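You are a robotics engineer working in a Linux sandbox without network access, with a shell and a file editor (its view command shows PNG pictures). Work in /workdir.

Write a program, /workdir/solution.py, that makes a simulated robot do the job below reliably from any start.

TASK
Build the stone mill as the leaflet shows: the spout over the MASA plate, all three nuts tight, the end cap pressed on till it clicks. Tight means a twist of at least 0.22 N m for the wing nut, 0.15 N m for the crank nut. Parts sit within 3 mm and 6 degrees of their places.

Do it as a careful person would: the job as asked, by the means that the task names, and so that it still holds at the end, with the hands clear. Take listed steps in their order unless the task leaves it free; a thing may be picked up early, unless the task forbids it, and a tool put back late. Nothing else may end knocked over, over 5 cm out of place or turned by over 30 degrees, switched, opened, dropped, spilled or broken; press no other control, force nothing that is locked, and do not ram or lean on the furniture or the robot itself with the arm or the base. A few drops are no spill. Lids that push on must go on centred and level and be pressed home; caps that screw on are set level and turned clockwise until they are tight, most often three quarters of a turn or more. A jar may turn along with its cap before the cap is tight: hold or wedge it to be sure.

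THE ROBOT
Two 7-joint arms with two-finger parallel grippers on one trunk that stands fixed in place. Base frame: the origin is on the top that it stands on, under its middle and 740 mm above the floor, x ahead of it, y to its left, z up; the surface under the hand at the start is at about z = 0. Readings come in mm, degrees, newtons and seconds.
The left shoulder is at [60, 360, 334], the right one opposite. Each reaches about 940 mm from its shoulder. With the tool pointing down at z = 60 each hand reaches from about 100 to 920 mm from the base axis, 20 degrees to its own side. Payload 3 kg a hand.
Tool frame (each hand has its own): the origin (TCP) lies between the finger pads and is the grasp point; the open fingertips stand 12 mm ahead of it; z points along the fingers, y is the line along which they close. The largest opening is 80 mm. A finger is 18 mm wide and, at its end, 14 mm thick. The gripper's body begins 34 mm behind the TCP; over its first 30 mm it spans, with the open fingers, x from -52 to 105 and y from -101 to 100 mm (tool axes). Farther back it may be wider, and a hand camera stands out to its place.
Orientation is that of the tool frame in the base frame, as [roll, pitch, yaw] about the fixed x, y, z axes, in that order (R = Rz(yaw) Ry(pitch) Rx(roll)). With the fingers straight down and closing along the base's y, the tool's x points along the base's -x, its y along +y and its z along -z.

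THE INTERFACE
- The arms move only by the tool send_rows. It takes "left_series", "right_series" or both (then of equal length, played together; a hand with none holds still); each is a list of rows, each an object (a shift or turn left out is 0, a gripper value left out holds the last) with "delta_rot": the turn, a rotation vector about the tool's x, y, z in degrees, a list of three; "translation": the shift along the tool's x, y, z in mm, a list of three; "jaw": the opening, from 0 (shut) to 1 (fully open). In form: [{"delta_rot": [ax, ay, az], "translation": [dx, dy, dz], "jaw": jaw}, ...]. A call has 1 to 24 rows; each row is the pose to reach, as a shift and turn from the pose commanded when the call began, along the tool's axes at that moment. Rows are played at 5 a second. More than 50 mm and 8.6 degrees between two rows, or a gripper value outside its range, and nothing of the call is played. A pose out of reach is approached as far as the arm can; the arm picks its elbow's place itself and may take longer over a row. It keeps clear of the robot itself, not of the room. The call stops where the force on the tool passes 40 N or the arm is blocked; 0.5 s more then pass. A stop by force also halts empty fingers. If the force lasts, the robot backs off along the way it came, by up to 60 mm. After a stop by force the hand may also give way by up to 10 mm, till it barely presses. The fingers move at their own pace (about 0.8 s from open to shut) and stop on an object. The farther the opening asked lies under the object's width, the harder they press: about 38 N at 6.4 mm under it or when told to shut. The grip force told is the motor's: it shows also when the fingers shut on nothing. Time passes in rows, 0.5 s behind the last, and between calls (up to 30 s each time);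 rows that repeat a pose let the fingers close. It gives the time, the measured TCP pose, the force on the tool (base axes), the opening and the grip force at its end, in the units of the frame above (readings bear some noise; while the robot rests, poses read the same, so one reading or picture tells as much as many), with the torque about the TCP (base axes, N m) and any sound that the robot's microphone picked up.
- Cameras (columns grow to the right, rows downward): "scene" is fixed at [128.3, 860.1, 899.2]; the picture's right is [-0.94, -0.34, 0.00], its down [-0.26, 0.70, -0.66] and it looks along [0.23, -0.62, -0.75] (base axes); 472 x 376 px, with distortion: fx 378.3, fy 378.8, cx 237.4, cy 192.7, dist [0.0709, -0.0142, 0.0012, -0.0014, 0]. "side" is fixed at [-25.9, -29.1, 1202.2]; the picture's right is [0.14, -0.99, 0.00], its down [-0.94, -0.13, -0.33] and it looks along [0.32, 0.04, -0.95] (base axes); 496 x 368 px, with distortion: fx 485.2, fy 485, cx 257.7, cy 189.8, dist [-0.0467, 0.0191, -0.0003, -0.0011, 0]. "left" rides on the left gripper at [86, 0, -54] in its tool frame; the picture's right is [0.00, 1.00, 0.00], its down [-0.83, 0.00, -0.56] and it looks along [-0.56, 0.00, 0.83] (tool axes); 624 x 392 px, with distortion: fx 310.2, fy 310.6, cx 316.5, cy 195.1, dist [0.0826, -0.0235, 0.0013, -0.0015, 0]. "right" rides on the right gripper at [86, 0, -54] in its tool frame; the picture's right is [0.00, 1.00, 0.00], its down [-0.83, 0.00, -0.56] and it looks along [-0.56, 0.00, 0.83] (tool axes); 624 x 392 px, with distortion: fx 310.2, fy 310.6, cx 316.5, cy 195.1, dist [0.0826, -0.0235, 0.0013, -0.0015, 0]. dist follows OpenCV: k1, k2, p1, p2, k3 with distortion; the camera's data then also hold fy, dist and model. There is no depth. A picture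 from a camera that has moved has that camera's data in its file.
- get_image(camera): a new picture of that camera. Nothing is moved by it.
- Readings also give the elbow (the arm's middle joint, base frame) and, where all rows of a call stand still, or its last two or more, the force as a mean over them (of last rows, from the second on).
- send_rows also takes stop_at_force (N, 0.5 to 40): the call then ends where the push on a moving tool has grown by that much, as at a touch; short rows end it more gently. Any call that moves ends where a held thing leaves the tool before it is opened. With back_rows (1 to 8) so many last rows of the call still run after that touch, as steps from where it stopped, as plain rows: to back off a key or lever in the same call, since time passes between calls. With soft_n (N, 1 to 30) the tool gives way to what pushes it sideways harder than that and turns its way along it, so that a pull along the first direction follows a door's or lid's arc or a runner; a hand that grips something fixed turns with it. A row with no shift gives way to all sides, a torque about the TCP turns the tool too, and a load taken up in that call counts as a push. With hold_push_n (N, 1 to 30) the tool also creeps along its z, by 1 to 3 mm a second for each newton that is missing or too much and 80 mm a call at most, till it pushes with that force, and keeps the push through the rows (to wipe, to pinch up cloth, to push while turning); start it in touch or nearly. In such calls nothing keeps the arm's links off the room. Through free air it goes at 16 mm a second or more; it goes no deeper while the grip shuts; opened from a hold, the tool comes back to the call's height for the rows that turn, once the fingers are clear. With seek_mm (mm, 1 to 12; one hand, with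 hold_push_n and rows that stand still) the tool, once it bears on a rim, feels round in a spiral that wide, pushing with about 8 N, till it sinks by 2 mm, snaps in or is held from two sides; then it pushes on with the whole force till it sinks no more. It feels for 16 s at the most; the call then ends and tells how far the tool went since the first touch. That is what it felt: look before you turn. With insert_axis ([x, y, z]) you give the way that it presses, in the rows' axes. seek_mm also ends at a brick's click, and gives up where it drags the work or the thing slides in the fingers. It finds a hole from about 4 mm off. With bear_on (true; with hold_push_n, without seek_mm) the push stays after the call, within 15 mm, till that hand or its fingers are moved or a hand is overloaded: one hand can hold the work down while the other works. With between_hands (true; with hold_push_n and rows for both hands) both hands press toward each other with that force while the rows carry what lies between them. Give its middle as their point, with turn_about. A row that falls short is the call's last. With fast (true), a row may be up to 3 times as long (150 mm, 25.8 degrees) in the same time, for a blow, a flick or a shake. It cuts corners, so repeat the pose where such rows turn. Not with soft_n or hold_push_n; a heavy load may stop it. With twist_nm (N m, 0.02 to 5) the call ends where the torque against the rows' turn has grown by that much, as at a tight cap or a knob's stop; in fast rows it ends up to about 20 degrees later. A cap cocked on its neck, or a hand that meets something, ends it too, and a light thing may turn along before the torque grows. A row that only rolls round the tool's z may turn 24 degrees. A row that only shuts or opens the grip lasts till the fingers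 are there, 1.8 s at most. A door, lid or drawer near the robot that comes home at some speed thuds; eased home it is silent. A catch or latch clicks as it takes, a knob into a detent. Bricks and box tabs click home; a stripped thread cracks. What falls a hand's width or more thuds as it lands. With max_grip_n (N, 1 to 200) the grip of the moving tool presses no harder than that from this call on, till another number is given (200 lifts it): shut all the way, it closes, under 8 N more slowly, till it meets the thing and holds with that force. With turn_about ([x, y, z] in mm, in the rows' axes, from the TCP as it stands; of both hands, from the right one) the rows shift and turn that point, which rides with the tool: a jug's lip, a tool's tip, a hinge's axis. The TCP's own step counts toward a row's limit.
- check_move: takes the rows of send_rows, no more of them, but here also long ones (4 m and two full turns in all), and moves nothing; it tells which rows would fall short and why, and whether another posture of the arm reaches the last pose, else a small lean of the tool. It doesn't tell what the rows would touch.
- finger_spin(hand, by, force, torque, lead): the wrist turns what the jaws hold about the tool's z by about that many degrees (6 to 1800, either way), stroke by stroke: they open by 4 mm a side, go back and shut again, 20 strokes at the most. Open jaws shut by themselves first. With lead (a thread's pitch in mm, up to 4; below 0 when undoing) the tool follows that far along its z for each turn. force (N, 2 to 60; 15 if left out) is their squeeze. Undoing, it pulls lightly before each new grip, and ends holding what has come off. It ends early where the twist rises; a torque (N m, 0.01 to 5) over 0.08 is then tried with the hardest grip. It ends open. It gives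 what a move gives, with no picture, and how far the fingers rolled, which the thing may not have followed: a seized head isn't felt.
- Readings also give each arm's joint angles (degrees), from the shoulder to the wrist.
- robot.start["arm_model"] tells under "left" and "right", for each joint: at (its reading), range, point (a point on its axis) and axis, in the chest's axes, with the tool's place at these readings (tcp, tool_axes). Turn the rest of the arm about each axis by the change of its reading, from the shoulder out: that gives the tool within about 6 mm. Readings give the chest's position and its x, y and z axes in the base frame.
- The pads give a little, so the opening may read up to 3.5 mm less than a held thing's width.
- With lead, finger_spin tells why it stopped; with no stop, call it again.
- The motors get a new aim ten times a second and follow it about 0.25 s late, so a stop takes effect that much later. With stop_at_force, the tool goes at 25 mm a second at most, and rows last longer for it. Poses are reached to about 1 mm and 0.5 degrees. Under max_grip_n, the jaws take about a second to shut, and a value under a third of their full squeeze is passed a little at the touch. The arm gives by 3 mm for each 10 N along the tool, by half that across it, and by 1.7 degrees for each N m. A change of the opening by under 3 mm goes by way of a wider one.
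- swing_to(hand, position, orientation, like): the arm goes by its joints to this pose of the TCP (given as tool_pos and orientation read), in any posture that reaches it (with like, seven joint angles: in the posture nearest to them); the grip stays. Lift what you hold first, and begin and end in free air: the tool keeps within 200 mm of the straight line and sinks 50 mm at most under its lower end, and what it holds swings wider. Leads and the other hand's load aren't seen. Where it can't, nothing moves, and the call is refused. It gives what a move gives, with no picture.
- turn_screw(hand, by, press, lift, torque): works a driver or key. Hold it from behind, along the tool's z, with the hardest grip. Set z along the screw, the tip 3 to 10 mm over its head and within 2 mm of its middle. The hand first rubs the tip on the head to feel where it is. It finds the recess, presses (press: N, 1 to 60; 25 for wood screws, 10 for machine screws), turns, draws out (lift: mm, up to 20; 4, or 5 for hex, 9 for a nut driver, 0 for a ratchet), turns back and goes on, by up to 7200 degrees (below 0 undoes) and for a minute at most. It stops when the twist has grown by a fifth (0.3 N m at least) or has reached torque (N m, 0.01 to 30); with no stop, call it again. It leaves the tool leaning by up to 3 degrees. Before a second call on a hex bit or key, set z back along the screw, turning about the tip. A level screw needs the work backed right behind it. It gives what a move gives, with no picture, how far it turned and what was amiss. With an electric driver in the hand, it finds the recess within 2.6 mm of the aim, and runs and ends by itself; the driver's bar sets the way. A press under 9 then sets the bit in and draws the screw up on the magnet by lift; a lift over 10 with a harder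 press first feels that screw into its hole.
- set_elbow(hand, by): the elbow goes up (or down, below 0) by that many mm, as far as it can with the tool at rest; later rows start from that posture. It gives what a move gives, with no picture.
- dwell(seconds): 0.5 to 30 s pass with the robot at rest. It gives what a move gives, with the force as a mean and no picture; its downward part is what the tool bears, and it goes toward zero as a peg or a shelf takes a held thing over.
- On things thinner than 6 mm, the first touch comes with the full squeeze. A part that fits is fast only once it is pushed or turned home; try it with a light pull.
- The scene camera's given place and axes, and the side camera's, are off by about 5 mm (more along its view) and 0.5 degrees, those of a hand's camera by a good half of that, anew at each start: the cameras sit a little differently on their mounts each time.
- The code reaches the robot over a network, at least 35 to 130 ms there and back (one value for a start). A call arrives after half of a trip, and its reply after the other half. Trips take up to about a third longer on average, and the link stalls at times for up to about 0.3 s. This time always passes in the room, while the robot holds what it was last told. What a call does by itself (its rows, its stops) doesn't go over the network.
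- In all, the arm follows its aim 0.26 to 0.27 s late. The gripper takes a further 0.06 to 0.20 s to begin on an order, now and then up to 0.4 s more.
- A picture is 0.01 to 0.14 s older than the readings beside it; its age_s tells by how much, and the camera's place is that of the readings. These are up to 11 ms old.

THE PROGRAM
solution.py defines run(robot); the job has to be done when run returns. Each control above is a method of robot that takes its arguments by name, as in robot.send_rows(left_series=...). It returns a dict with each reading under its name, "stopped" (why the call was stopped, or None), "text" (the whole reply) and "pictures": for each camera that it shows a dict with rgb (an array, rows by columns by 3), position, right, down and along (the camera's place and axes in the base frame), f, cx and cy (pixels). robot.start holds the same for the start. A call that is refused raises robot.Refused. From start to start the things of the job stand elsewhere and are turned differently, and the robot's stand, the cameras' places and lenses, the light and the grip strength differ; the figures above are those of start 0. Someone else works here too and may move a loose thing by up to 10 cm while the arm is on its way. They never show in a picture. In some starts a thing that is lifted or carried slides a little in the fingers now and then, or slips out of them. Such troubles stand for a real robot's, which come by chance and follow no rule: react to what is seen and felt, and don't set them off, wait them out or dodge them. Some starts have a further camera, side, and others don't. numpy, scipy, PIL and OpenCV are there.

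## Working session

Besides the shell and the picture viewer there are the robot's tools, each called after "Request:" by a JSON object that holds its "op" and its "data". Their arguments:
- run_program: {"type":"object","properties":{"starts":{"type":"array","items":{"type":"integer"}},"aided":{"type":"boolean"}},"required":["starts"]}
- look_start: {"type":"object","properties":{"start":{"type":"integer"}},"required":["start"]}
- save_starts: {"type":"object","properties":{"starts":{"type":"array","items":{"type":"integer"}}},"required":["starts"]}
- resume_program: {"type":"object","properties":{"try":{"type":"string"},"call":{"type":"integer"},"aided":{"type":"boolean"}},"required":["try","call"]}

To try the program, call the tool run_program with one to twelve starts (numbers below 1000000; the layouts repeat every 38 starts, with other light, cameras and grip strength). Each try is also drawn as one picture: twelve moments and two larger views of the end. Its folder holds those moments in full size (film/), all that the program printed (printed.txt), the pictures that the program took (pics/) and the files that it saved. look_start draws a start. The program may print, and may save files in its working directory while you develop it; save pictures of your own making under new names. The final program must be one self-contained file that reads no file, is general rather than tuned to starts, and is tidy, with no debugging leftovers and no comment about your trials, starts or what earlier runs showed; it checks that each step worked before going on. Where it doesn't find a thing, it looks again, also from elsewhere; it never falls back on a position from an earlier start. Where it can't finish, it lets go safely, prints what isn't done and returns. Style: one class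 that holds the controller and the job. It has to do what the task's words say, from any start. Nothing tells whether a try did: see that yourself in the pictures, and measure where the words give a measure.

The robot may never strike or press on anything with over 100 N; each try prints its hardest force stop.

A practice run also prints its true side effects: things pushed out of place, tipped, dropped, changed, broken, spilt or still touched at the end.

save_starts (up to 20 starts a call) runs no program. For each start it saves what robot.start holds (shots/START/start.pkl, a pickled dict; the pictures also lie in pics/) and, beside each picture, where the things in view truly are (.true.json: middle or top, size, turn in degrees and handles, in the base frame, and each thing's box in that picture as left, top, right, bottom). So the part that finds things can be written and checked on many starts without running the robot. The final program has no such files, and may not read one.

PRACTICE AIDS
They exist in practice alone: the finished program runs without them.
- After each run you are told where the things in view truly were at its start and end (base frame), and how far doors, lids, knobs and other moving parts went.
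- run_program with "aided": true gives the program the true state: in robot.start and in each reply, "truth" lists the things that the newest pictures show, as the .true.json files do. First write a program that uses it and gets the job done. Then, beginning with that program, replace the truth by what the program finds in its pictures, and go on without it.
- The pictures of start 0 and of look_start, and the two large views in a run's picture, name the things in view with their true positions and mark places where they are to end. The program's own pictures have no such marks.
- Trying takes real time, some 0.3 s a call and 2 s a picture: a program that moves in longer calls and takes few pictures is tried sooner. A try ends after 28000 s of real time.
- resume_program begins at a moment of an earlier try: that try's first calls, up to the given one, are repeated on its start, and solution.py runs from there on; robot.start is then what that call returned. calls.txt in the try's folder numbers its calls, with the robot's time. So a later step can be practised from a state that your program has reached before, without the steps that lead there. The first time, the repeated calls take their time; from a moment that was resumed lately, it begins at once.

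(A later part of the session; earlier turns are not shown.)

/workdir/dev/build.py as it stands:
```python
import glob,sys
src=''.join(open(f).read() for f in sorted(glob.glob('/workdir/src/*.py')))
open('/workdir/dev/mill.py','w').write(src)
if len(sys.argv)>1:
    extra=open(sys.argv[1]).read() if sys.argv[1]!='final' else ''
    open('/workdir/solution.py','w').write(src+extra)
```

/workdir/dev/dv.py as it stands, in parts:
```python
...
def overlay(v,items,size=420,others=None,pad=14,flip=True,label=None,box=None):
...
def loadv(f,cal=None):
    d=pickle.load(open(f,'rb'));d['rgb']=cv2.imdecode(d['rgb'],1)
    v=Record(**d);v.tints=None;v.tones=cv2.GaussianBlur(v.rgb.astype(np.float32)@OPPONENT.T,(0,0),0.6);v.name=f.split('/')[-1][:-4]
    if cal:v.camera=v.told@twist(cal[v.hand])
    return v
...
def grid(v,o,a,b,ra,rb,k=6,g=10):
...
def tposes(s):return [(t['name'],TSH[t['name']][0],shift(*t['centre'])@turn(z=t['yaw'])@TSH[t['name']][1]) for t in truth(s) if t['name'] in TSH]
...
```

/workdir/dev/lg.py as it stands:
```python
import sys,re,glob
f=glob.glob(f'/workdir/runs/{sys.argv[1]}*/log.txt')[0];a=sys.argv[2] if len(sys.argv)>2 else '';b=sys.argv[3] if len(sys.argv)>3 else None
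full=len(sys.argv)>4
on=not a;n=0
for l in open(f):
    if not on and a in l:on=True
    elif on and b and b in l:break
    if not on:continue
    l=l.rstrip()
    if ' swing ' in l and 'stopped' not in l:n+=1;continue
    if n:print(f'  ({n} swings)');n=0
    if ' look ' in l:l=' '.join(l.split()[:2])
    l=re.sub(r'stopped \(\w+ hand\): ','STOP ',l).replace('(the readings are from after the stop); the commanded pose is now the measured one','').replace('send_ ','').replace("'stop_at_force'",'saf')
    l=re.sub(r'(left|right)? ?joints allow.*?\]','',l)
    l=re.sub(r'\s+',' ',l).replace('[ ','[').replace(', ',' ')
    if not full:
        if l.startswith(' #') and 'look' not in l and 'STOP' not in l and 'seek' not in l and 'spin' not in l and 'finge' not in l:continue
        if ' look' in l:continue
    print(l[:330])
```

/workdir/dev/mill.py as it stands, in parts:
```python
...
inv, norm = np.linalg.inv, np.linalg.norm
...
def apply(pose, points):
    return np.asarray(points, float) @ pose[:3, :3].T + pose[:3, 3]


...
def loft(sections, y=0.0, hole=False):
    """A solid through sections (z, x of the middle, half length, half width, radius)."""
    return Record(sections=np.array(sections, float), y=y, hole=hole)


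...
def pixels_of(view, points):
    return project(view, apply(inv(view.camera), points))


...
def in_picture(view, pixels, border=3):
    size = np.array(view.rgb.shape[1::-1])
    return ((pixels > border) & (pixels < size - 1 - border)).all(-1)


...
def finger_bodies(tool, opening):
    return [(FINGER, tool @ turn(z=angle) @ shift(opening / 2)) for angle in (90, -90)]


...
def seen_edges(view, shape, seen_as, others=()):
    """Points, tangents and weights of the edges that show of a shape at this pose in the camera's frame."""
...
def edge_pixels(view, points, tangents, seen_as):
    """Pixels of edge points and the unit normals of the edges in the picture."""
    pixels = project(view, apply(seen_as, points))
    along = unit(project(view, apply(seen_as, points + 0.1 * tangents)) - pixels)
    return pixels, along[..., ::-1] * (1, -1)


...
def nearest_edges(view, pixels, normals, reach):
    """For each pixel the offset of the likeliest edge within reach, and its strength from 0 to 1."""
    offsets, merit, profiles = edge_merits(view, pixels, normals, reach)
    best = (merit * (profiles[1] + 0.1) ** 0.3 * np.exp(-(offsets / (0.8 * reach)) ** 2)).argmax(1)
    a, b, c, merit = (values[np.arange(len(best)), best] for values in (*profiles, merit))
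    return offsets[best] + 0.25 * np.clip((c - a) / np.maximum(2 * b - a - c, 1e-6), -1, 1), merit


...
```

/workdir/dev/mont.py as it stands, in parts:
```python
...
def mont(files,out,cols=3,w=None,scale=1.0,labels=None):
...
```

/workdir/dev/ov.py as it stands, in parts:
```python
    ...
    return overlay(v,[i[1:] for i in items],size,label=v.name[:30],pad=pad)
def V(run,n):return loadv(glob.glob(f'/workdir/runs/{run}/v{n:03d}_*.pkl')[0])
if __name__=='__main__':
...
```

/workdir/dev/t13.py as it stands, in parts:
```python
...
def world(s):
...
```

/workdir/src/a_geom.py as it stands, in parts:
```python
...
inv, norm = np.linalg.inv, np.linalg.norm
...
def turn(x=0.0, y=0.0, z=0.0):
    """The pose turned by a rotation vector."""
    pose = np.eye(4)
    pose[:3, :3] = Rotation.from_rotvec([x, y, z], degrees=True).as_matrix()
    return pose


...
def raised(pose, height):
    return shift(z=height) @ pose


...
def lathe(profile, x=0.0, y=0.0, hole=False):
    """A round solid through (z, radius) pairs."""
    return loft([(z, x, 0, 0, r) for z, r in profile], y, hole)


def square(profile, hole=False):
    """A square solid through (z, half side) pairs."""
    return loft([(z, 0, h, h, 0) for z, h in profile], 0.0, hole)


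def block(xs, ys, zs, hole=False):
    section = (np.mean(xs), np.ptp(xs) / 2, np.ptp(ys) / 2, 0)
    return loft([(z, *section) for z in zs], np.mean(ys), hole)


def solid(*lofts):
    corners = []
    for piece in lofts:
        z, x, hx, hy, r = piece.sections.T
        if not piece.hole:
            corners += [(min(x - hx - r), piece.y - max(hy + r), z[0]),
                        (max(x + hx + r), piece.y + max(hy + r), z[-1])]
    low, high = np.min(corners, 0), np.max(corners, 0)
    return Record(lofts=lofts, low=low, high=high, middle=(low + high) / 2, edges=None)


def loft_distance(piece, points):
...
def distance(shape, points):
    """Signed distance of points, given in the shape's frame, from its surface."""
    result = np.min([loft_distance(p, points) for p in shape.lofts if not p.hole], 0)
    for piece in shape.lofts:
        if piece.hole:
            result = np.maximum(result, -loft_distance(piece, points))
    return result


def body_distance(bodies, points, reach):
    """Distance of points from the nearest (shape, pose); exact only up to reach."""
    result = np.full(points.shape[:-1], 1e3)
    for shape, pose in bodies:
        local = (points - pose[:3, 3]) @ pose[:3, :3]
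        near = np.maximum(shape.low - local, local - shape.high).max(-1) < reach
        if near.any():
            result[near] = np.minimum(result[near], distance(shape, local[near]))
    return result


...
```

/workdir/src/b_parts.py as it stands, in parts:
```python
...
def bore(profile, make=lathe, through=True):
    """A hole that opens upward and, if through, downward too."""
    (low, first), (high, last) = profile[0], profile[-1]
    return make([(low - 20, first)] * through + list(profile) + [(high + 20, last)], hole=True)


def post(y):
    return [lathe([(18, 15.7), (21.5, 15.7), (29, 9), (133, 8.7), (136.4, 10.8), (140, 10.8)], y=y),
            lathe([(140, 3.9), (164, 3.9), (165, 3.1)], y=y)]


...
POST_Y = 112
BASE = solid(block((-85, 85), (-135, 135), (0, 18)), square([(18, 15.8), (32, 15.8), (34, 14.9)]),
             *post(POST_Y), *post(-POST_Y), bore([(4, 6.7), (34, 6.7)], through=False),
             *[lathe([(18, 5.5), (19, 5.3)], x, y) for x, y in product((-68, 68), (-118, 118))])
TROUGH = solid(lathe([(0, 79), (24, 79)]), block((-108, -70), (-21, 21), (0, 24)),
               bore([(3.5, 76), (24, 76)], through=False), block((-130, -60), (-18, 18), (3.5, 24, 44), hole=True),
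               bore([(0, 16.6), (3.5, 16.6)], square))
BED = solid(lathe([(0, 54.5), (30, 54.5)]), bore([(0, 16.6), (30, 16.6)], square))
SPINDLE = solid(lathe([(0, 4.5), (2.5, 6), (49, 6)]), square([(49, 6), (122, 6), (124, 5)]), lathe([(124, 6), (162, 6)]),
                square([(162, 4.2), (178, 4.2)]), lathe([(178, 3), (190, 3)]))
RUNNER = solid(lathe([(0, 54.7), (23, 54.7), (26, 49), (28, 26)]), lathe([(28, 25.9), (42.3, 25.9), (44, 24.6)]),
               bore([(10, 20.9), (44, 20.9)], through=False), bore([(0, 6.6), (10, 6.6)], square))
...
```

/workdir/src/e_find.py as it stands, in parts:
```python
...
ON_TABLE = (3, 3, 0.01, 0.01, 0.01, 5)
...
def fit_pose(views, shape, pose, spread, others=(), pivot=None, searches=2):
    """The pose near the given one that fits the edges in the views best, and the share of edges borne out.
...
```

View /workdir/v/a.png

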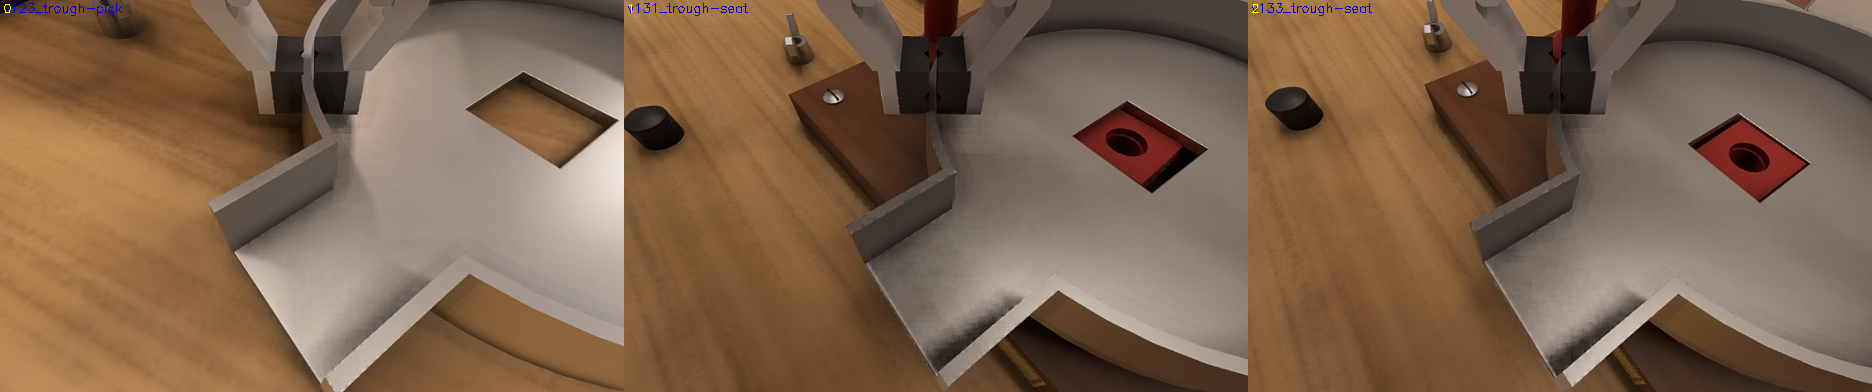

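```bash
cd /workdir; for r in 009_start0 009_start4 013_start1 013_start4 015_start1; do d=runs/$r; echo $r $(stat -c %y $d/solution.py | cut -c12-19) first $(ls -tr $d/v*.pkl | head -1 | xargs stat -c %y | cut -c12-19) last $(ls -t $d/v*.pkl | head -1| xargs stat -c %y | cut -c12-19) $(tail -1 $d/calls.txt); done; ls -d runs/009* runs/008* | wc -l; for d in runs/009*; do echo $d $(ls -tr $d/v*.pkl | head -1 | xargs stat -c %y | cut -c12-19) $(ls -t $d/v*.pkl | head -1| xargs stat -c %y | cut -c12-19) $(tail -1 $d/calls.txt); done; python3 dev/lg.py 015_start1 "PART trough" "PART bed" full | cut -c1-190 | grep "^ #[0-9]* [0-9]"
```

```text
009_start0 00:42:51 first 00:43:04 last 00:49:30 36 91.9 s swing_to
009_start4 00:43:23 first 00:43:34 last 00:53:04 70 179.4 s get_image
013_start1 01:19:26 first 01:19:36 last 01:41:14 288 671.5 s get_image
013_start4 01:19:24 first 01:19:35 last 01:24:08 81 183.6 s get_image
015_start1 01:52:43 first 01:58:08 last 02:01:00 287 531.7 s send_rows
20
runs/009_start0 00:43:04 00:49:30 36 91.9 s swing_to
runs/009_start1 00:43:41 00:51:50 63 127.5 s get_image
runs/009_start12 00:43:31 00:52:19 67 141.4 s get_image
runs/009_start16 00:43:05 00:51:16 66 142.8 s get_image
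runs/009_start17 00:43:09 00:51:48 68 151.5 s get_image
runs/009_start2 00:43:36 00:52:01 63 132.1 s get_image
runs/009_start4 00:43:34 00:53:04 70 179.4 s get_image
runs/009_start9 00:43:05 00:53:08 73 183.1 s get_image
 #107 251.7 r n1 [0. 0. 0.][0. 0. 0.] -> [262.4 -793.7 468.0] [179.9 -0.1 85.1] F[-0.4 0.1 -0.7] M[0.0 0.0 -0.01] o26.9 g0.0
 #116 278.2 r n24 [-119.1 -176.3 177.6][6.5 1.9 -16.6] -> [314.6 310.3 104.1] [178.9 0.0 23.6] F[-0.4 0.3 -1.0] M[-0.01 0.01 -0.01] o26.9 g0.0
 #117 283.8 r n24 [-15.3 -18.3 25.2][1.1 -0. -1.8] -> [294.3 321.2 78.1] [-179.9 -0.2 25.4] F[-0.9 0.5 -0.6] M[0.0 -0.03 0.0] o26.9 g0.0
 #119 285.4 r n1 [-1.8 0.9 -1. ][-0.1 -0.1 -1.1] -> [292.8 318.5 78.8] [-179.9 -0.2 26.4] F[0.1 -0.2 0.6] M[0.02 0.0 0.0] o26.9 g0.0
 #120 288.2 r n11 [-0. -0. 52.][-0. -0. 0.] {saf: 6} -> [293.1 319.6 27.5] [-179.9 -0.2 26.4] F[-0.9 -0.2 0.3] M[0.01 0.04 -0.01] o26.9 g0.0
 #121 290.0 r n6 [0.1 0. 8. ][0. -0. 0.] {saf: 4} -> [293.3 319.4 19.7] [-179.9 -0.2 26.4] F[0.3 -0.6 -0.4] M[-0.01 0.03 0.0] o26.9 g0.0
 #122 291.3 r n1 [0. 0. 0.][0. 0. 0.] -> [293.3 319.4 19.8] [-180.0 -0.2 26.3] F[-0.4 -0.8 0.0] M[-0.08 0.06 -0.01] o3.5 g24.1
 #124 293.8 r n6 [0.8 0.5 -60.4][-0. 0.3 0.2] -> [293.3 319.6 79.2] [179.8 -0.1 26.4] F[0.1 1.0 -2.4] M[-0.12 -0.04 -0.02] o3.5 g23.5
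 #132 317.8 r n1 [1. 1.5 -3.5][1.4 2.7 -4.3] -> [274.3 79.2 70.7] [-178.8 -2.7 -126.0] F[1.0 -0.8 -1.6] M[0.03 0.02 0.03] o2.8 g24.4
 #134 319.3 r n1 [0.4 -0.6 -5.1][0.9 0.6 0.4] -> [275.2 78.9 75.6] [-177.9 -3.1 -126.2] F[5.5 -1.1 -3.9] M[0.1 -0.03 0.16] o2.7 g23.7
 #135 320.2 r n1 [-0.1 0. 1. ][0. -0. 0.] -> [275.2 79.2 74.9] [-177.9 -3.2 -126.2] F[3.8 -1.4 -2.1] M[0.11 -0.05 0.12] o2.7 g24.2
 #136 324.3 r n23 [-1.3 0.9 22.9][-0. -0. -0.] {saf: 3} -> [274.6 79.3 58.4] [-177.9 -3.2 -126.4] F[0.6 0.2 -1.3] M[0.07 -0.02 0.05] o2.5 g24.1 stopped in row 18 (right hand): the force on t
 #137 325.3 r n2 [0.2 -0.1 -3.5][-0. 0. 0.] -> [274.9 78.7 61.0] [-177.9 -3.2 -126.3] F[4.2 -1.5 -2.7] M[0.07 -0.03 0.13] o2.5 g23.9
 #138 326.1 r n1 [1.3 0.3 0.2][0.1 0.1 -0.2] -> [274.9 78.8 61.0] [-177.8 -3.5 -126.0] F[5.3 -2.2 -3.1] M[0.06 -0.06 0.08] o2.5 g23.9
 #139 329.0 r n10 [-0.6 0.4 10. ][0. 0. 0.] {saf: 3} -> [273.1 78.6 51.7] [-177.8 -3.5 -125.9] F[0.7 0.4 -0.3] M[0.12 -0.07 0.05] o2.6 g23.8 stopped in row 10 (right hand): the force on the 
 #140 330.2 r n1 [0. 0. 0.][0. 0. 0.] -> [272.0 78.2 51.7] [-177.8 -3.5 -125.9] F[-0.1 -1.0 -0.5] M[0.02 0.0 0.02] o26.4 g0.1
 #141 331.5 r n3 [2.8 -0.5 -29.9][0. -0. 0.] -> [270.5 77.1 80.6] [-177.8 -3.5 -125.8] F[0.7 0.0 -0.2] M[-0.02 0.01 -0.01] o26.4 g0.0
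```

```bash
cd /workdir/dev; cat > t23.py <<'E'
from ov import *
ims=[]
v=V('013_start1',168);P=v.world['bed stone'][0];Q,s=fit_pose([v],BED,P,ON_TABLE)
ims.append(grid(v,apply(Q,(0,0,30)),Q[:3,0],Q[:3,1],(-25,25),(-25,25),10,5))
v=V('013_start1',176);Q,s=fit_pose([v],BED,Q,ON_TABLE)
ims.append(grid(v,apply(Q,(0,0,30)),Q[:3,0],Q[:3,1],(-25,25),(-25,25),10,5))
v=V('013_start1',259);P=v.world['runner stone'][0];Q,s=fit_pose([v],RUNNER,P,ON_TABLE)
ims.append(grid(v,apply(Q,(0,0,10)),Q[:3,0],Q[:3,1],(-25,25),(-25,25),10,5))
v=V('015_start1',142);Q=v.base
ims.append(grid(v,apply(Q,(0,0,34)),Q[:3,0],Q[:3,1],(-25,25),(-25,25),10,5))
v=V('013_start1',203);Q=v.base
ims.append(grid(v,apply(Q,(0,0,51.5)),Q[:3,0],Q[:3,1],(-25,25),(-25,25),10,5))
v=V('013_start1',120);P=v.world['trough'][0];Q,s=fit_pose([v],TROUGH,P,ON_TABLE)
ims.append(grid(v,apply(Q,(0,0,3.5)),Q[:3,0],Q[:3,1],(-25,25),(-25,25),10,5))
ims=[(255*(i/255.)**.6).astype(np.uint8) for i in ims]
mont(ims,'/workdir/v/a.png',3)
E
python3 t23.py
```

```text
(no output)
```

View /workdir/v/a.png

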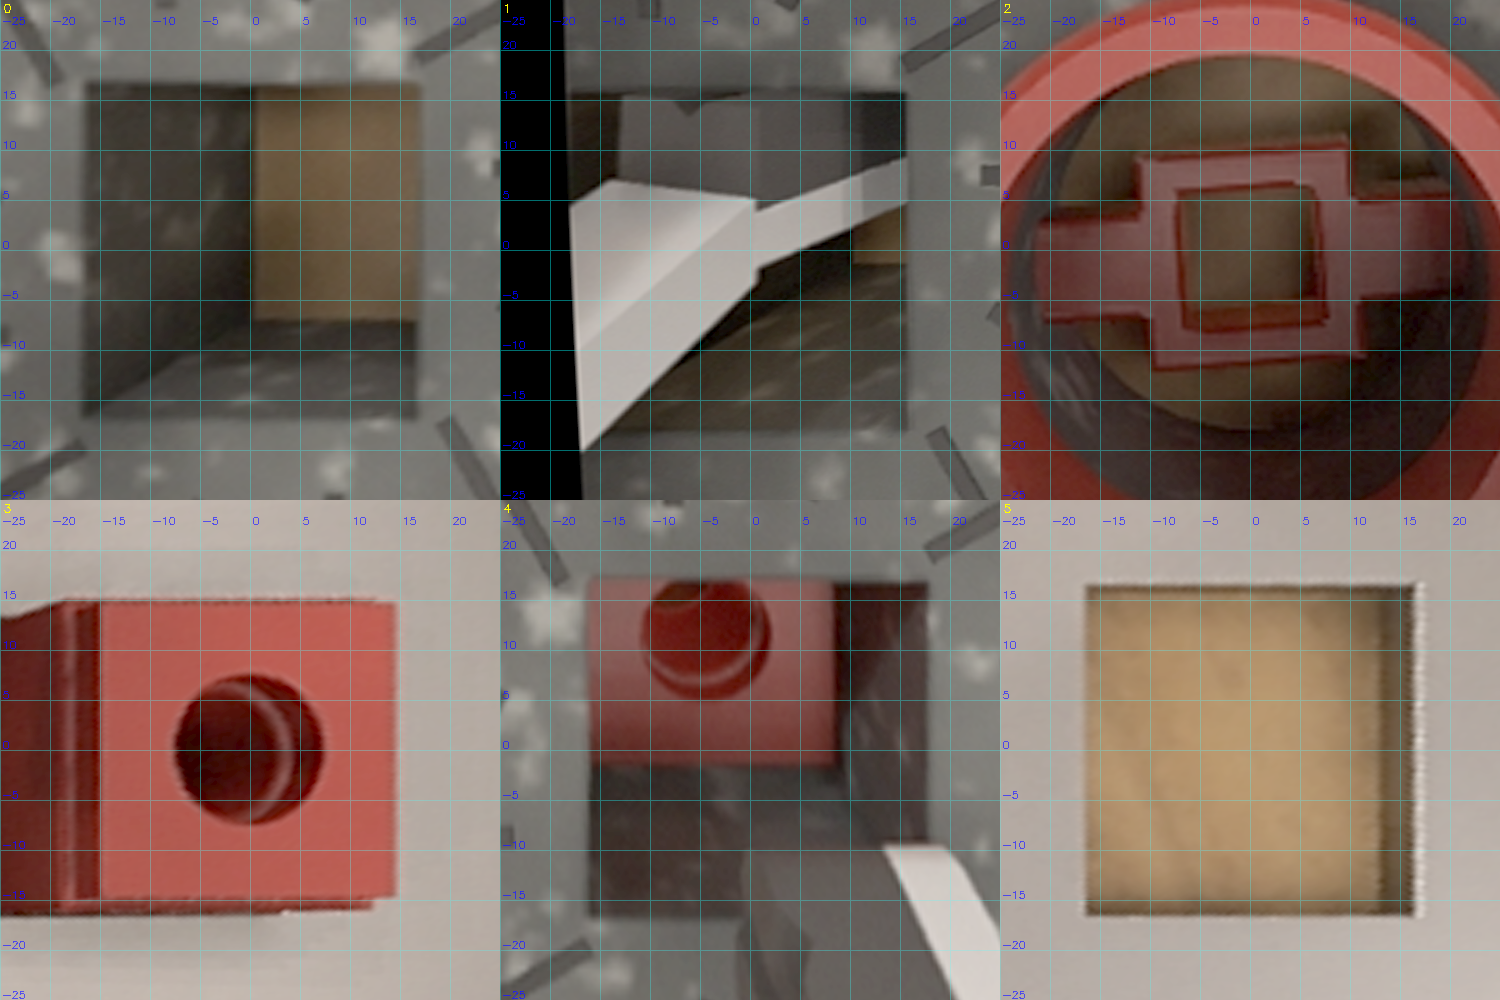

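```bash
cd /workdir; python3 - <<'E'
s=open('src/a_geom.py').read()
old=s[s.index("    result = np.min([loft_distance(p, points)"):s.index("def body_distance")]
s=s.replace(old,'''    result = np.inf
    for piece in shape.lofts:
        gap = loft_distance(piece, points)
        result = np.maximum(result, -gap) if piece.hole else np.minimum(result, gap)
    return result


''')
s=s.replace("def solid(*lofts):\n",'def solid(*lofts):\n    """A shape made by adding and cutting away the lofts in turn."""\n')
open('src/a_geom.py','w').write(s)
E
python3 dev/build.py; cd dev; cat > pf.py <<'E'
from ov import *
def score(shape,groups):
    a=b=0
    for vs,P in groups:
        for v in vs:
            rel=inv(v.camera)@P;p,t,w=seen_edges(v,shape,rel,finger_bodies(v.tool,v.opening)+getattr(v,'scr',[]))
            if len(p)<3:continue
            px,n=edge_pixels(v,p,t,rel);o,m=nearest_edges(v,px,n,3)
            a+=(w*m*np.exp(-(o/1.0)**2)).sum();b+=w.sum()
    return a/b
def optimise(make,par,groups,free=None,rounds=2,spread=(1,1,.01,.01,.01,2),rng=1.2):
    par=dict(par)
    for r in range(rounds):
        sh=make(Record(**par))
        if spread:groups=[(vs,fit_pose(vs,sh,P,spread,getattr(vs[0],'scr',[]))[0]) for vs,P in groups]
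        print('round',r,round(score(sh,groups),3),flush=True)
        for k in free or par:
            xs=par[k]+np.linspace(-1,1,9)*rng/(1+2*r)*(2 if k[0]=='z' else 1)
            ys=np.array([score(make(Record(**{**par,k:x})),groups) for x in xs])
            w=np.exp((ys-ys.max())/max(.15*np.ptp(ys),1e-4));par[k]=round(float((w*xs).sum()/w.sum()),2)
        print(par,flush=True)
    sh=make(Record(**par));print(round(score(sh,groups),3));return sh,groups
def tagged(pat):return [loadv(f) for f in sorted(glob.glob('/workdir/runs/'+pat+'.pkl'))]
E
cat > t24.py <<'E'
from pf import *
w=sys.argv[1]
if w=='bed':
    G=[([v],v.world['bed stone'][0]) for v in tagged('01[35]_start1/v*bedstone-pick')+tagged('009_start1*/v*bedstone*')]
    sh,G=optimise(lambda p:solid(lathe([(0,p.r),(p.z,p.r)]),bore([(0,p.h),(p.z,p.h)],square)),dict(r=54.5,z=30,h=16.8),G)
if w=='runner':
    T={n:P for n,s,P in tposes(1)};P=T['runner stone']
    G=[([v],P) for v in tagged('013_start1/v*runnerstone-[pl]*')]
    def mk(p):return solid(lathe([(0,p.r),(p.z1,p.r),(p.z2,p.r2),(p.z3,26)]),lathe([(27,p.rc),(p.z4,p.rc),(p.z5,p.rt)]),bore([(0,p.e),(p.z5,p.e)]),block((-21,21),(-p.b,p.b),(p.z0,p.zb)),square([(p.z0,p.s),(p.zs,p.s)]),bore([(p.z0,p.h),(p.zs,p.h)],square))
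    par=dict(r=54.7,z1=23,z2=26,r2=49,z3=28,rc=25.9,z4=42.3,z5=44,rt=24.6,e=20.9,b=5,z0=2,zb=10,s=10.6,zs=10.5,h=7.2)
    P=max((P@turn(z=a) for a in(0,90)),key=lambda P:fit_pose(G[-1][0],mk(Record(**par)),P,ON_TABLE)[1])
    sh,G=optimise(mk,par,[([g[0][0] for g in G],P)],rounds=3)
    G=[([v],G[0][1]) for v in G[0][0]]
if w=='trough':
    G=[([v],v.world['trough'][0]) for v in tagged('01[35]_start1/v*trough-pick')]
    mk=lambda p:solid(lathe([(0,p.r),(p.z,p.r)]),block((-p.l,-70),(-p.w,p.w),(0,p.z)),bore([(p.zf,p.ri),(p.z,p.ri)],through=False),block((-130,-60),(-p.wi,p.wi),(p.zf,24,44),hole=True),bore([(0,p.h),(p.zf,p.h)],square))
    sh,G=optimise(mk,dict(r=79,z=24,l=108,w=21,zf=3.5,ri=76,wi=18,h=16.8),G,spread=ON_TABLE)
if w=='base':
    vs=tagged('01[35]_start1/v*trough-finish');G=[]
    for v in vs:v.scr=[(TROUGH,raised(v.base,18))];G.append(([v],v.base))
    mk=lambda p:solid(square([(18,p.a),(p.z1,p.a)]),square([(p.z1,p.b),(p.z,p.b)]),bore([(p.z2,p.r),(p.z,p.r)],through=False),bore([(4,p.r2),(p.z2,p.r2)],through=False))
    sh,G=optimise(mk,dict(a=16,z1=31,b=15,z=34,z2=31,r=7.4,r2=6.4),G,spread=(.3,.3,.01,.01,.01,.1),rng=.8)
mont([overlay(g[0][0],[(sh,g[1])],480) for g in G[:4]],f'/workdir/v/{w}.png',4)
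E
export OMP_NUM_THREADS=1 OPENBLAS_NUM_THREADS=1; (python3 t24.py bed; python3 t24.py trough) > /tmp/a.txt 2>&1 & (python3 t24.py runner;python3 t24.py base) 2>&1; wait; cat /tmp/a.txt; python3 -c "
import cv2,numpy as np
ims=[cv2.imread(f'/workdir/v/{w}.png') for w in('runner','base')]
cv2.imwrite('/workdir/v/a.png',np.hstack([ims[0][:,480:1440],ims[1][:,:480]]))"
```

```text
round 0 0.664
{'r': 54.91, 'z1': 22.87, 'z2': 25.69, 'r2': 49.16, 'z3': 27.96, 'rc': 25.87, 'z4': 42.52, 'z5': 43.69, 'rt': 23.86, 'e': 20.9, 'b': 5.05, 'z0': 1.41, 'zb': 10.96, 's': 10.46, 'zs': 11.35, 'h': 7.18}
round 1 0.699
{'r': 54.95, 'z1': 22.79, 'z2': 25.95, 'r2': 49.14, 'z3': 27.17, 'rc': 25.92, 'z4': 42.53, 'z5': 43.59, 'rt': 23.85, 'e': 20.93, 'b': 4.88, 'z0': 1.86, 'zb': 11.38, 's': 10.35, 'zs': 11.4, 'h': 7.2}
round 2 0.739
{'r': 54.98, 'z1': 22.71, 'z2': 25.91, 'r2': 49.14, 'z3': 26.72, 'rc': 25.9, 'z4': 42.44, 'z5': 43.48, 'rt': 24.04, 'e': 20.95, 'b': 4.83, 'z0': 2.06, 'zb': 11.41, 's': 10.34, 'zs': 11.45, 'h': 7.19}
0.746
round 0 0.756
{'a': 16.08, 'z1': 30.82, 'b': 14.79, 'z': 33.91, 'z2': 30.9, 'r': 7.43, 'r2': 6.36}
round 1 0.836
{'a': 16.07, 'z1': 30.89, 'b': 14.81, 'z': 33.91, 'z2': 30.94, 'r': 7.43, 'r2': 6.34}
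0.832
round 0 0.496
{'r': 55.22, 'z': 30.28, 'h': 16.82}
round 1 0.767
{'r': 55.2, 'z': 30.36, 'h': 16.8}
0.77
round 0 0.551
{'r': 79.63, 'z': 23.98, 'l': 108.05, 'w': 21.0, 'zf': 3.46, 'ri': 76.53, 'wi': 18.0, 'h': 16.53}
round 1 0.744
{'r': 79.63, 'z': 23.96, 'l': 107.98, 'w': 21.01, 'zf': 3.59, 'ri': 76.58, 'wi': 17.98, 'h': 16.51}
0.749
```

View /workdir/v/a.png

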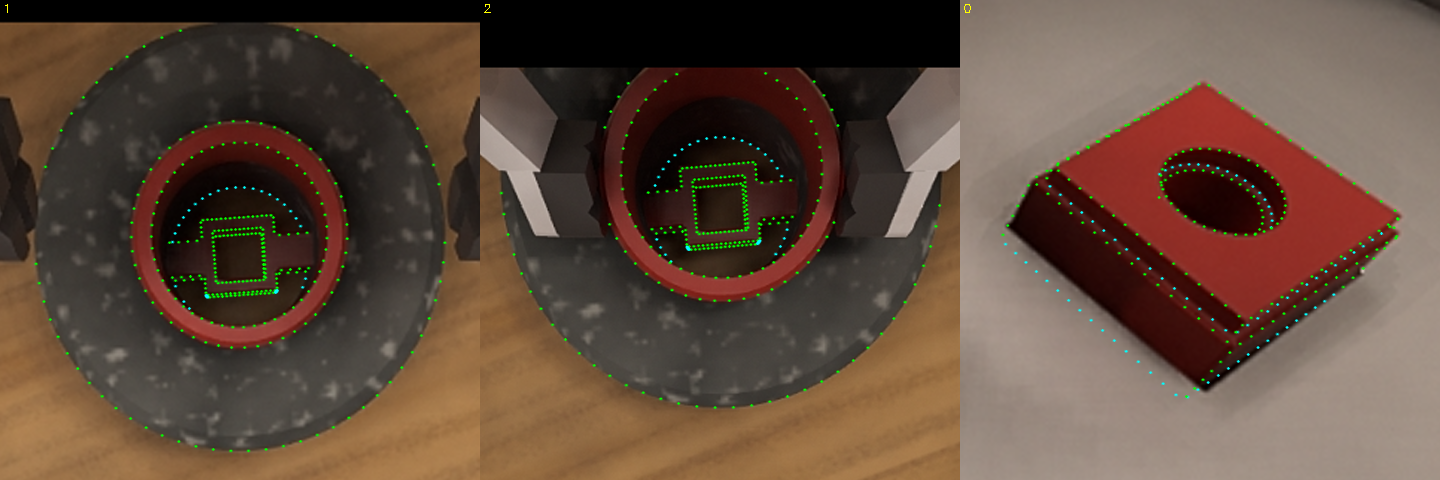

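```bash
cd /workdir; python3 - <<'E'
s=open('src/b_parts.py').read()
s=s.replace("square([(18, 15.8), (32, 15.8), (34, 14.9)]),\n             *post(POST_Y), *post(-POST_Y), bore([(4, 6.7), (34, 6.7)], through=False),",
"square([(18, 16), (31, 16)]), square([(31, 14.8), (34, 14.8)]),\n             *post(POST_Y), *post(-POST_Y), bore([(4, 6.35), (31, 6.35)], through=False), bore([(31, 7.4), (34, 7.4)], through=False),")
s=s.replace("lathe([(0, 79), (24, 79)])","lathe([(0, 79.6), (24, 79.6)])").replace("bore([(3.5, 76), (24, 76)]","bore([(3.5, 76.6), (24, 76.6)]").replace("bore([(0, 16.6), (3.5, 16.6)]","bore([(0, 16.5), (3.5, 16.5)]")
s=s.replace("BED = solid(lathe([(0, 54.5), (30, 54.5)]), bore([(0, 16.6), (30, 16.6)], square))","BED = solid(lathe([(0, 55.1), (30.2, 55.1)]), bore([(0, 16.7), (30.2, 16.7)], square))")
old=s[s.index("RUNNER = "):s.index("WORM = ")]
s=s.replace(old,'''RUNNER = solid(lathe([(0, 55), (22.7, 55), (25.9, 49.1), (26.7, 26)]), lathe([(26, 25.9), (42.4, 25.9), (43.6, 24)]),
               bore([(0, 21), (43.6, 21)]), block((-21.5, 21.5), (-4.9, 4.9), (2, 11.4)), square([(2, 10.4), (11.5, 10.4)]),
               bore([(2, 7.2), (11.5, 7.2)], square))
''')
open('src/b_parts.py','w').write(s)
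E
python3 dev/build.py; cd dev; cat > t25.py <<'E'
from pf import *
def W(p,side):return loft([(p.za,side*7.5,1.5,p.t,0),(p.zb,side*(6+p.xb)/2,(p.xb-6)/2,p.t,0),(p.zc,side*(p.xi+p.xc)/2,(p.xc-p.xi)/2,p.t,0),(p.zd,side*(p.xd+p.xe)/2,(p.xe-p.xd)/2,p.t,0)])
M={
'hopper':('corn hopper',lambda p:solid(lathe([(0,p.r),(p.z1,p.r),(p.z2,p.R),(p.z,p.R)]),bore([(0,p.ri),(p.z1,p.ri),(p.z3,p.Ri),(p.z,p.Ri)])),dict(r=29.5,z1=17,z2=51,R=58,z=54,ri=26.5,z3=50.5,Ri=54)),
'bridge':('mill bridge',lambda p:solid(block((-p.l,p.l),(-p.w,p.w),(0,p.z)),lathe([(0,p.r),(p.z,p.r)]),bore([(0,p.h),(p.z,p.h)]),*[lathe([(z,p.e) for z in(-20,0,p.z,32)],x,hole=True) for x in(-p.x,p.x)]),dict(l=126,w=13,z=12,r=20.9,h=9.3,e=4.4,x=112)),
'bush':('bearing bush',lambda p:solid(lathe([(0,p.r0),(2.5,p.r0)]),lathe([(2.5,p.r),(p.z1,p.r)]),lathe([(p.z1,p.R),(p.z,p.R)]),bore([(0,p.h),(p.z,p.h)])),dict(r0=8,r=9,z1=12,R=14,z=22,h=6.4)),
'crank':('mill crank',lambda p:solid(lathe([(0,p.r),(p.z,p.r)]),block((-p.l,0),(-p.w,p.w),(0,p.za)),lathe([(0,p.r2),(p.zb,p.r2)],-p.l),lathe([(p.zb,p.p),(p.zp,p.p)],-p.l),bore([(0,p.h),(p.z,p.h)],square)),dict(r=11.9,z=18,l=75,w=8,za=9.7,r2=11,zb=9.7,p=3.8,zp=73.7,h=4.7)),
'cranknut':('crank nut',lambda p:solid(lathe([(0,p.r),(p.z1,p.r)]),lathe([(p.z1,p.R),(p.z,p.R)]),bore([(0,p.h),(p.z,p.h)])),dict(r=8.5,z1=5,R=12.9,z=16,h=3.2)),
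'grip':('crank grip',lambda p:solid(lathe([(0,p.a),(8,p.b),(28,p.c),(47,p.d),(p.z,p.e)]),bore([(0,p.h),(p.z,p.h)])),dict(a=10.5,b=11.7,c=13.6,d=11.8,e=10.5,z=55,h=4.9)),
'endcap':('end cap',lambda p:solid(lathe([(0,p.a),(1.2,p.r),(p.z1,p.r),(p.z,p.t)])),dict(a=8.5,r=9.4,z1=13.5,z=16.3,t=5)),
'feedworm':('feed worm',lambda p:solid(lathe([(0,p.r),(p.z1,p.r)]),lathe([(p.z1,p.t),(p.z,p.t)]),bore([(0,p.h),(p.z,p.h)],square)),dict(r=12.4,z1=44,t=10.7,z=50,h=6.5)),
'wingnut':('wing nut',lambda p:solid(lathe([(0,p.r),(p.z,p.r2)]),W(p,1),W(p,-1),bore([(0,p.h),(p.z,p.h)])),dict(r=8.7,z=12,r2=7.5,t=1.8,za=3,zb=11,xb=17,zc=14.5,xi=8,xc=18,zd=21,xd=13.6,xe=18,h=4.2)),
}
for w in sys.argv[1:]:
    tn,mk,par=M[w];G=[];sh=mk(Record(**par))
    for f in sorted(glob.glob(f'/workdir/runs/009_start*/v*{w}*.pkl')+glob.glob(f'/workdir/runs/013_start*/v*{w}-look*.pkl')):
        if w=='crank' and 'nut' in f:continue
        v=loadv(f);s=int(f.split('_start')[1].split('/')[0])
        for n,_,P in tposes(s):
            if n==tn and norm(P[:3,3]-v.camera[:3,3])<330 and in_picture(v,pixels_of(v,[P[:3,3]]),30)[0]:
                Q,su=fit_pose([v],sh,P,(1,1,.01,.01,.01,1))
                if su>.3:G.append((su,[v],Q))
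    G=[g[1:] for g in sorted(G,key=lambda g:-g[0])[:8]]
    print(w,len(G));sh,G=optimise(mk,par,G,rng=.9)
    mont([overlay(g[0][0],[(sh,g[1])],300,pad=6) for g in G[:2]],f'/workdir/v/{w}.png',2)
E
export OMP_NUM_THREADS=1 OPENBLAS_NUM_THREADS=1; python3 t25.py hopper bridge bush wingnut > /tmp/a.txt 2>&1 & python3 t25.py crank cranknut grip endcap feedworm > /tmp/b.txt 2>&1; wait; cat /tmp/a.txt /tmp/b.txt | awk '!/^round 1/' | awk '{if($0~/^\{/){c++; if(c%2==0)print}else printf "%s ",$0}' | tr -d "'"; python3 -c "
import cv2,numpy as np
ims=[cv2.imread(f'/workdir/v/{w}.png')[:300,:600] for w in 'hopper bridge bush wingnut crank cranknut grip endcap feedworm'.split()]
cv2.imwrite('/workdir/v/a.png',np.vstack([np.hstack(ims[k:k+3]) for k in(0,3,6)]))"
```

```text
hopper 8 round 0 0.405 {r: 29.5, z1: 18.83, z2: 49.78, R: 58.67, z: 55.44, ri: 26.2, z3: 50.91, Ri: 54.0}
0.609 bridge 8 round 0 0.785 {l: 125.51, w: 13.0, z: 11.81, r: 20.94, h: 9.06, e: 4.05, x: 112.06}
0.82 bush 8 round 0 0.722 {r0: 7.74, r: 8.98, z1: 13.54, R: 14.03, z: 22.03, h: 6.17}
0.77 wingnut 8 round 0 0.711 {r: 8.88, z: 12.08, r2: 7.55, t: 1.96, za: 3.21, zb: 11.26, xb: 16.97, zc: 14.77, xi: 7.96, xc: 17.94, zd: 20.64, xd: 12.75, xe: 17.75, h: 4.13}
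0.766 crank 8 round 0 0.686 {r: 11.96, z: 18.15, l: 75.55, w: 7.98, za: 9.35, r2: 11.92, zb: 9.33, p: 3.74, zp: 73.17, h: 4.5}
0.798 cranknut 8 round 0 0.702 {r: 8.5, z1: 5.53, R: 13.06, z: 16.04, h: 2.95}
0.763 grip 6 round 0 0.526 {a: 10.49, b: 12.67, c: 13.81, d: 12.2, e: 10.57, z: 55.43, h: 5.1}
0.628 endcap 8 round 0 0.877 {a: 8.37, r: 9.41, z1: 13.6, z: 15.65, t: 5.73}
0.888 feedworm 8 round 0 0.585 {r: 11.67, z1: 45.45, t: 10.96, z: 50.01, h: 6.66}
0.686 
```

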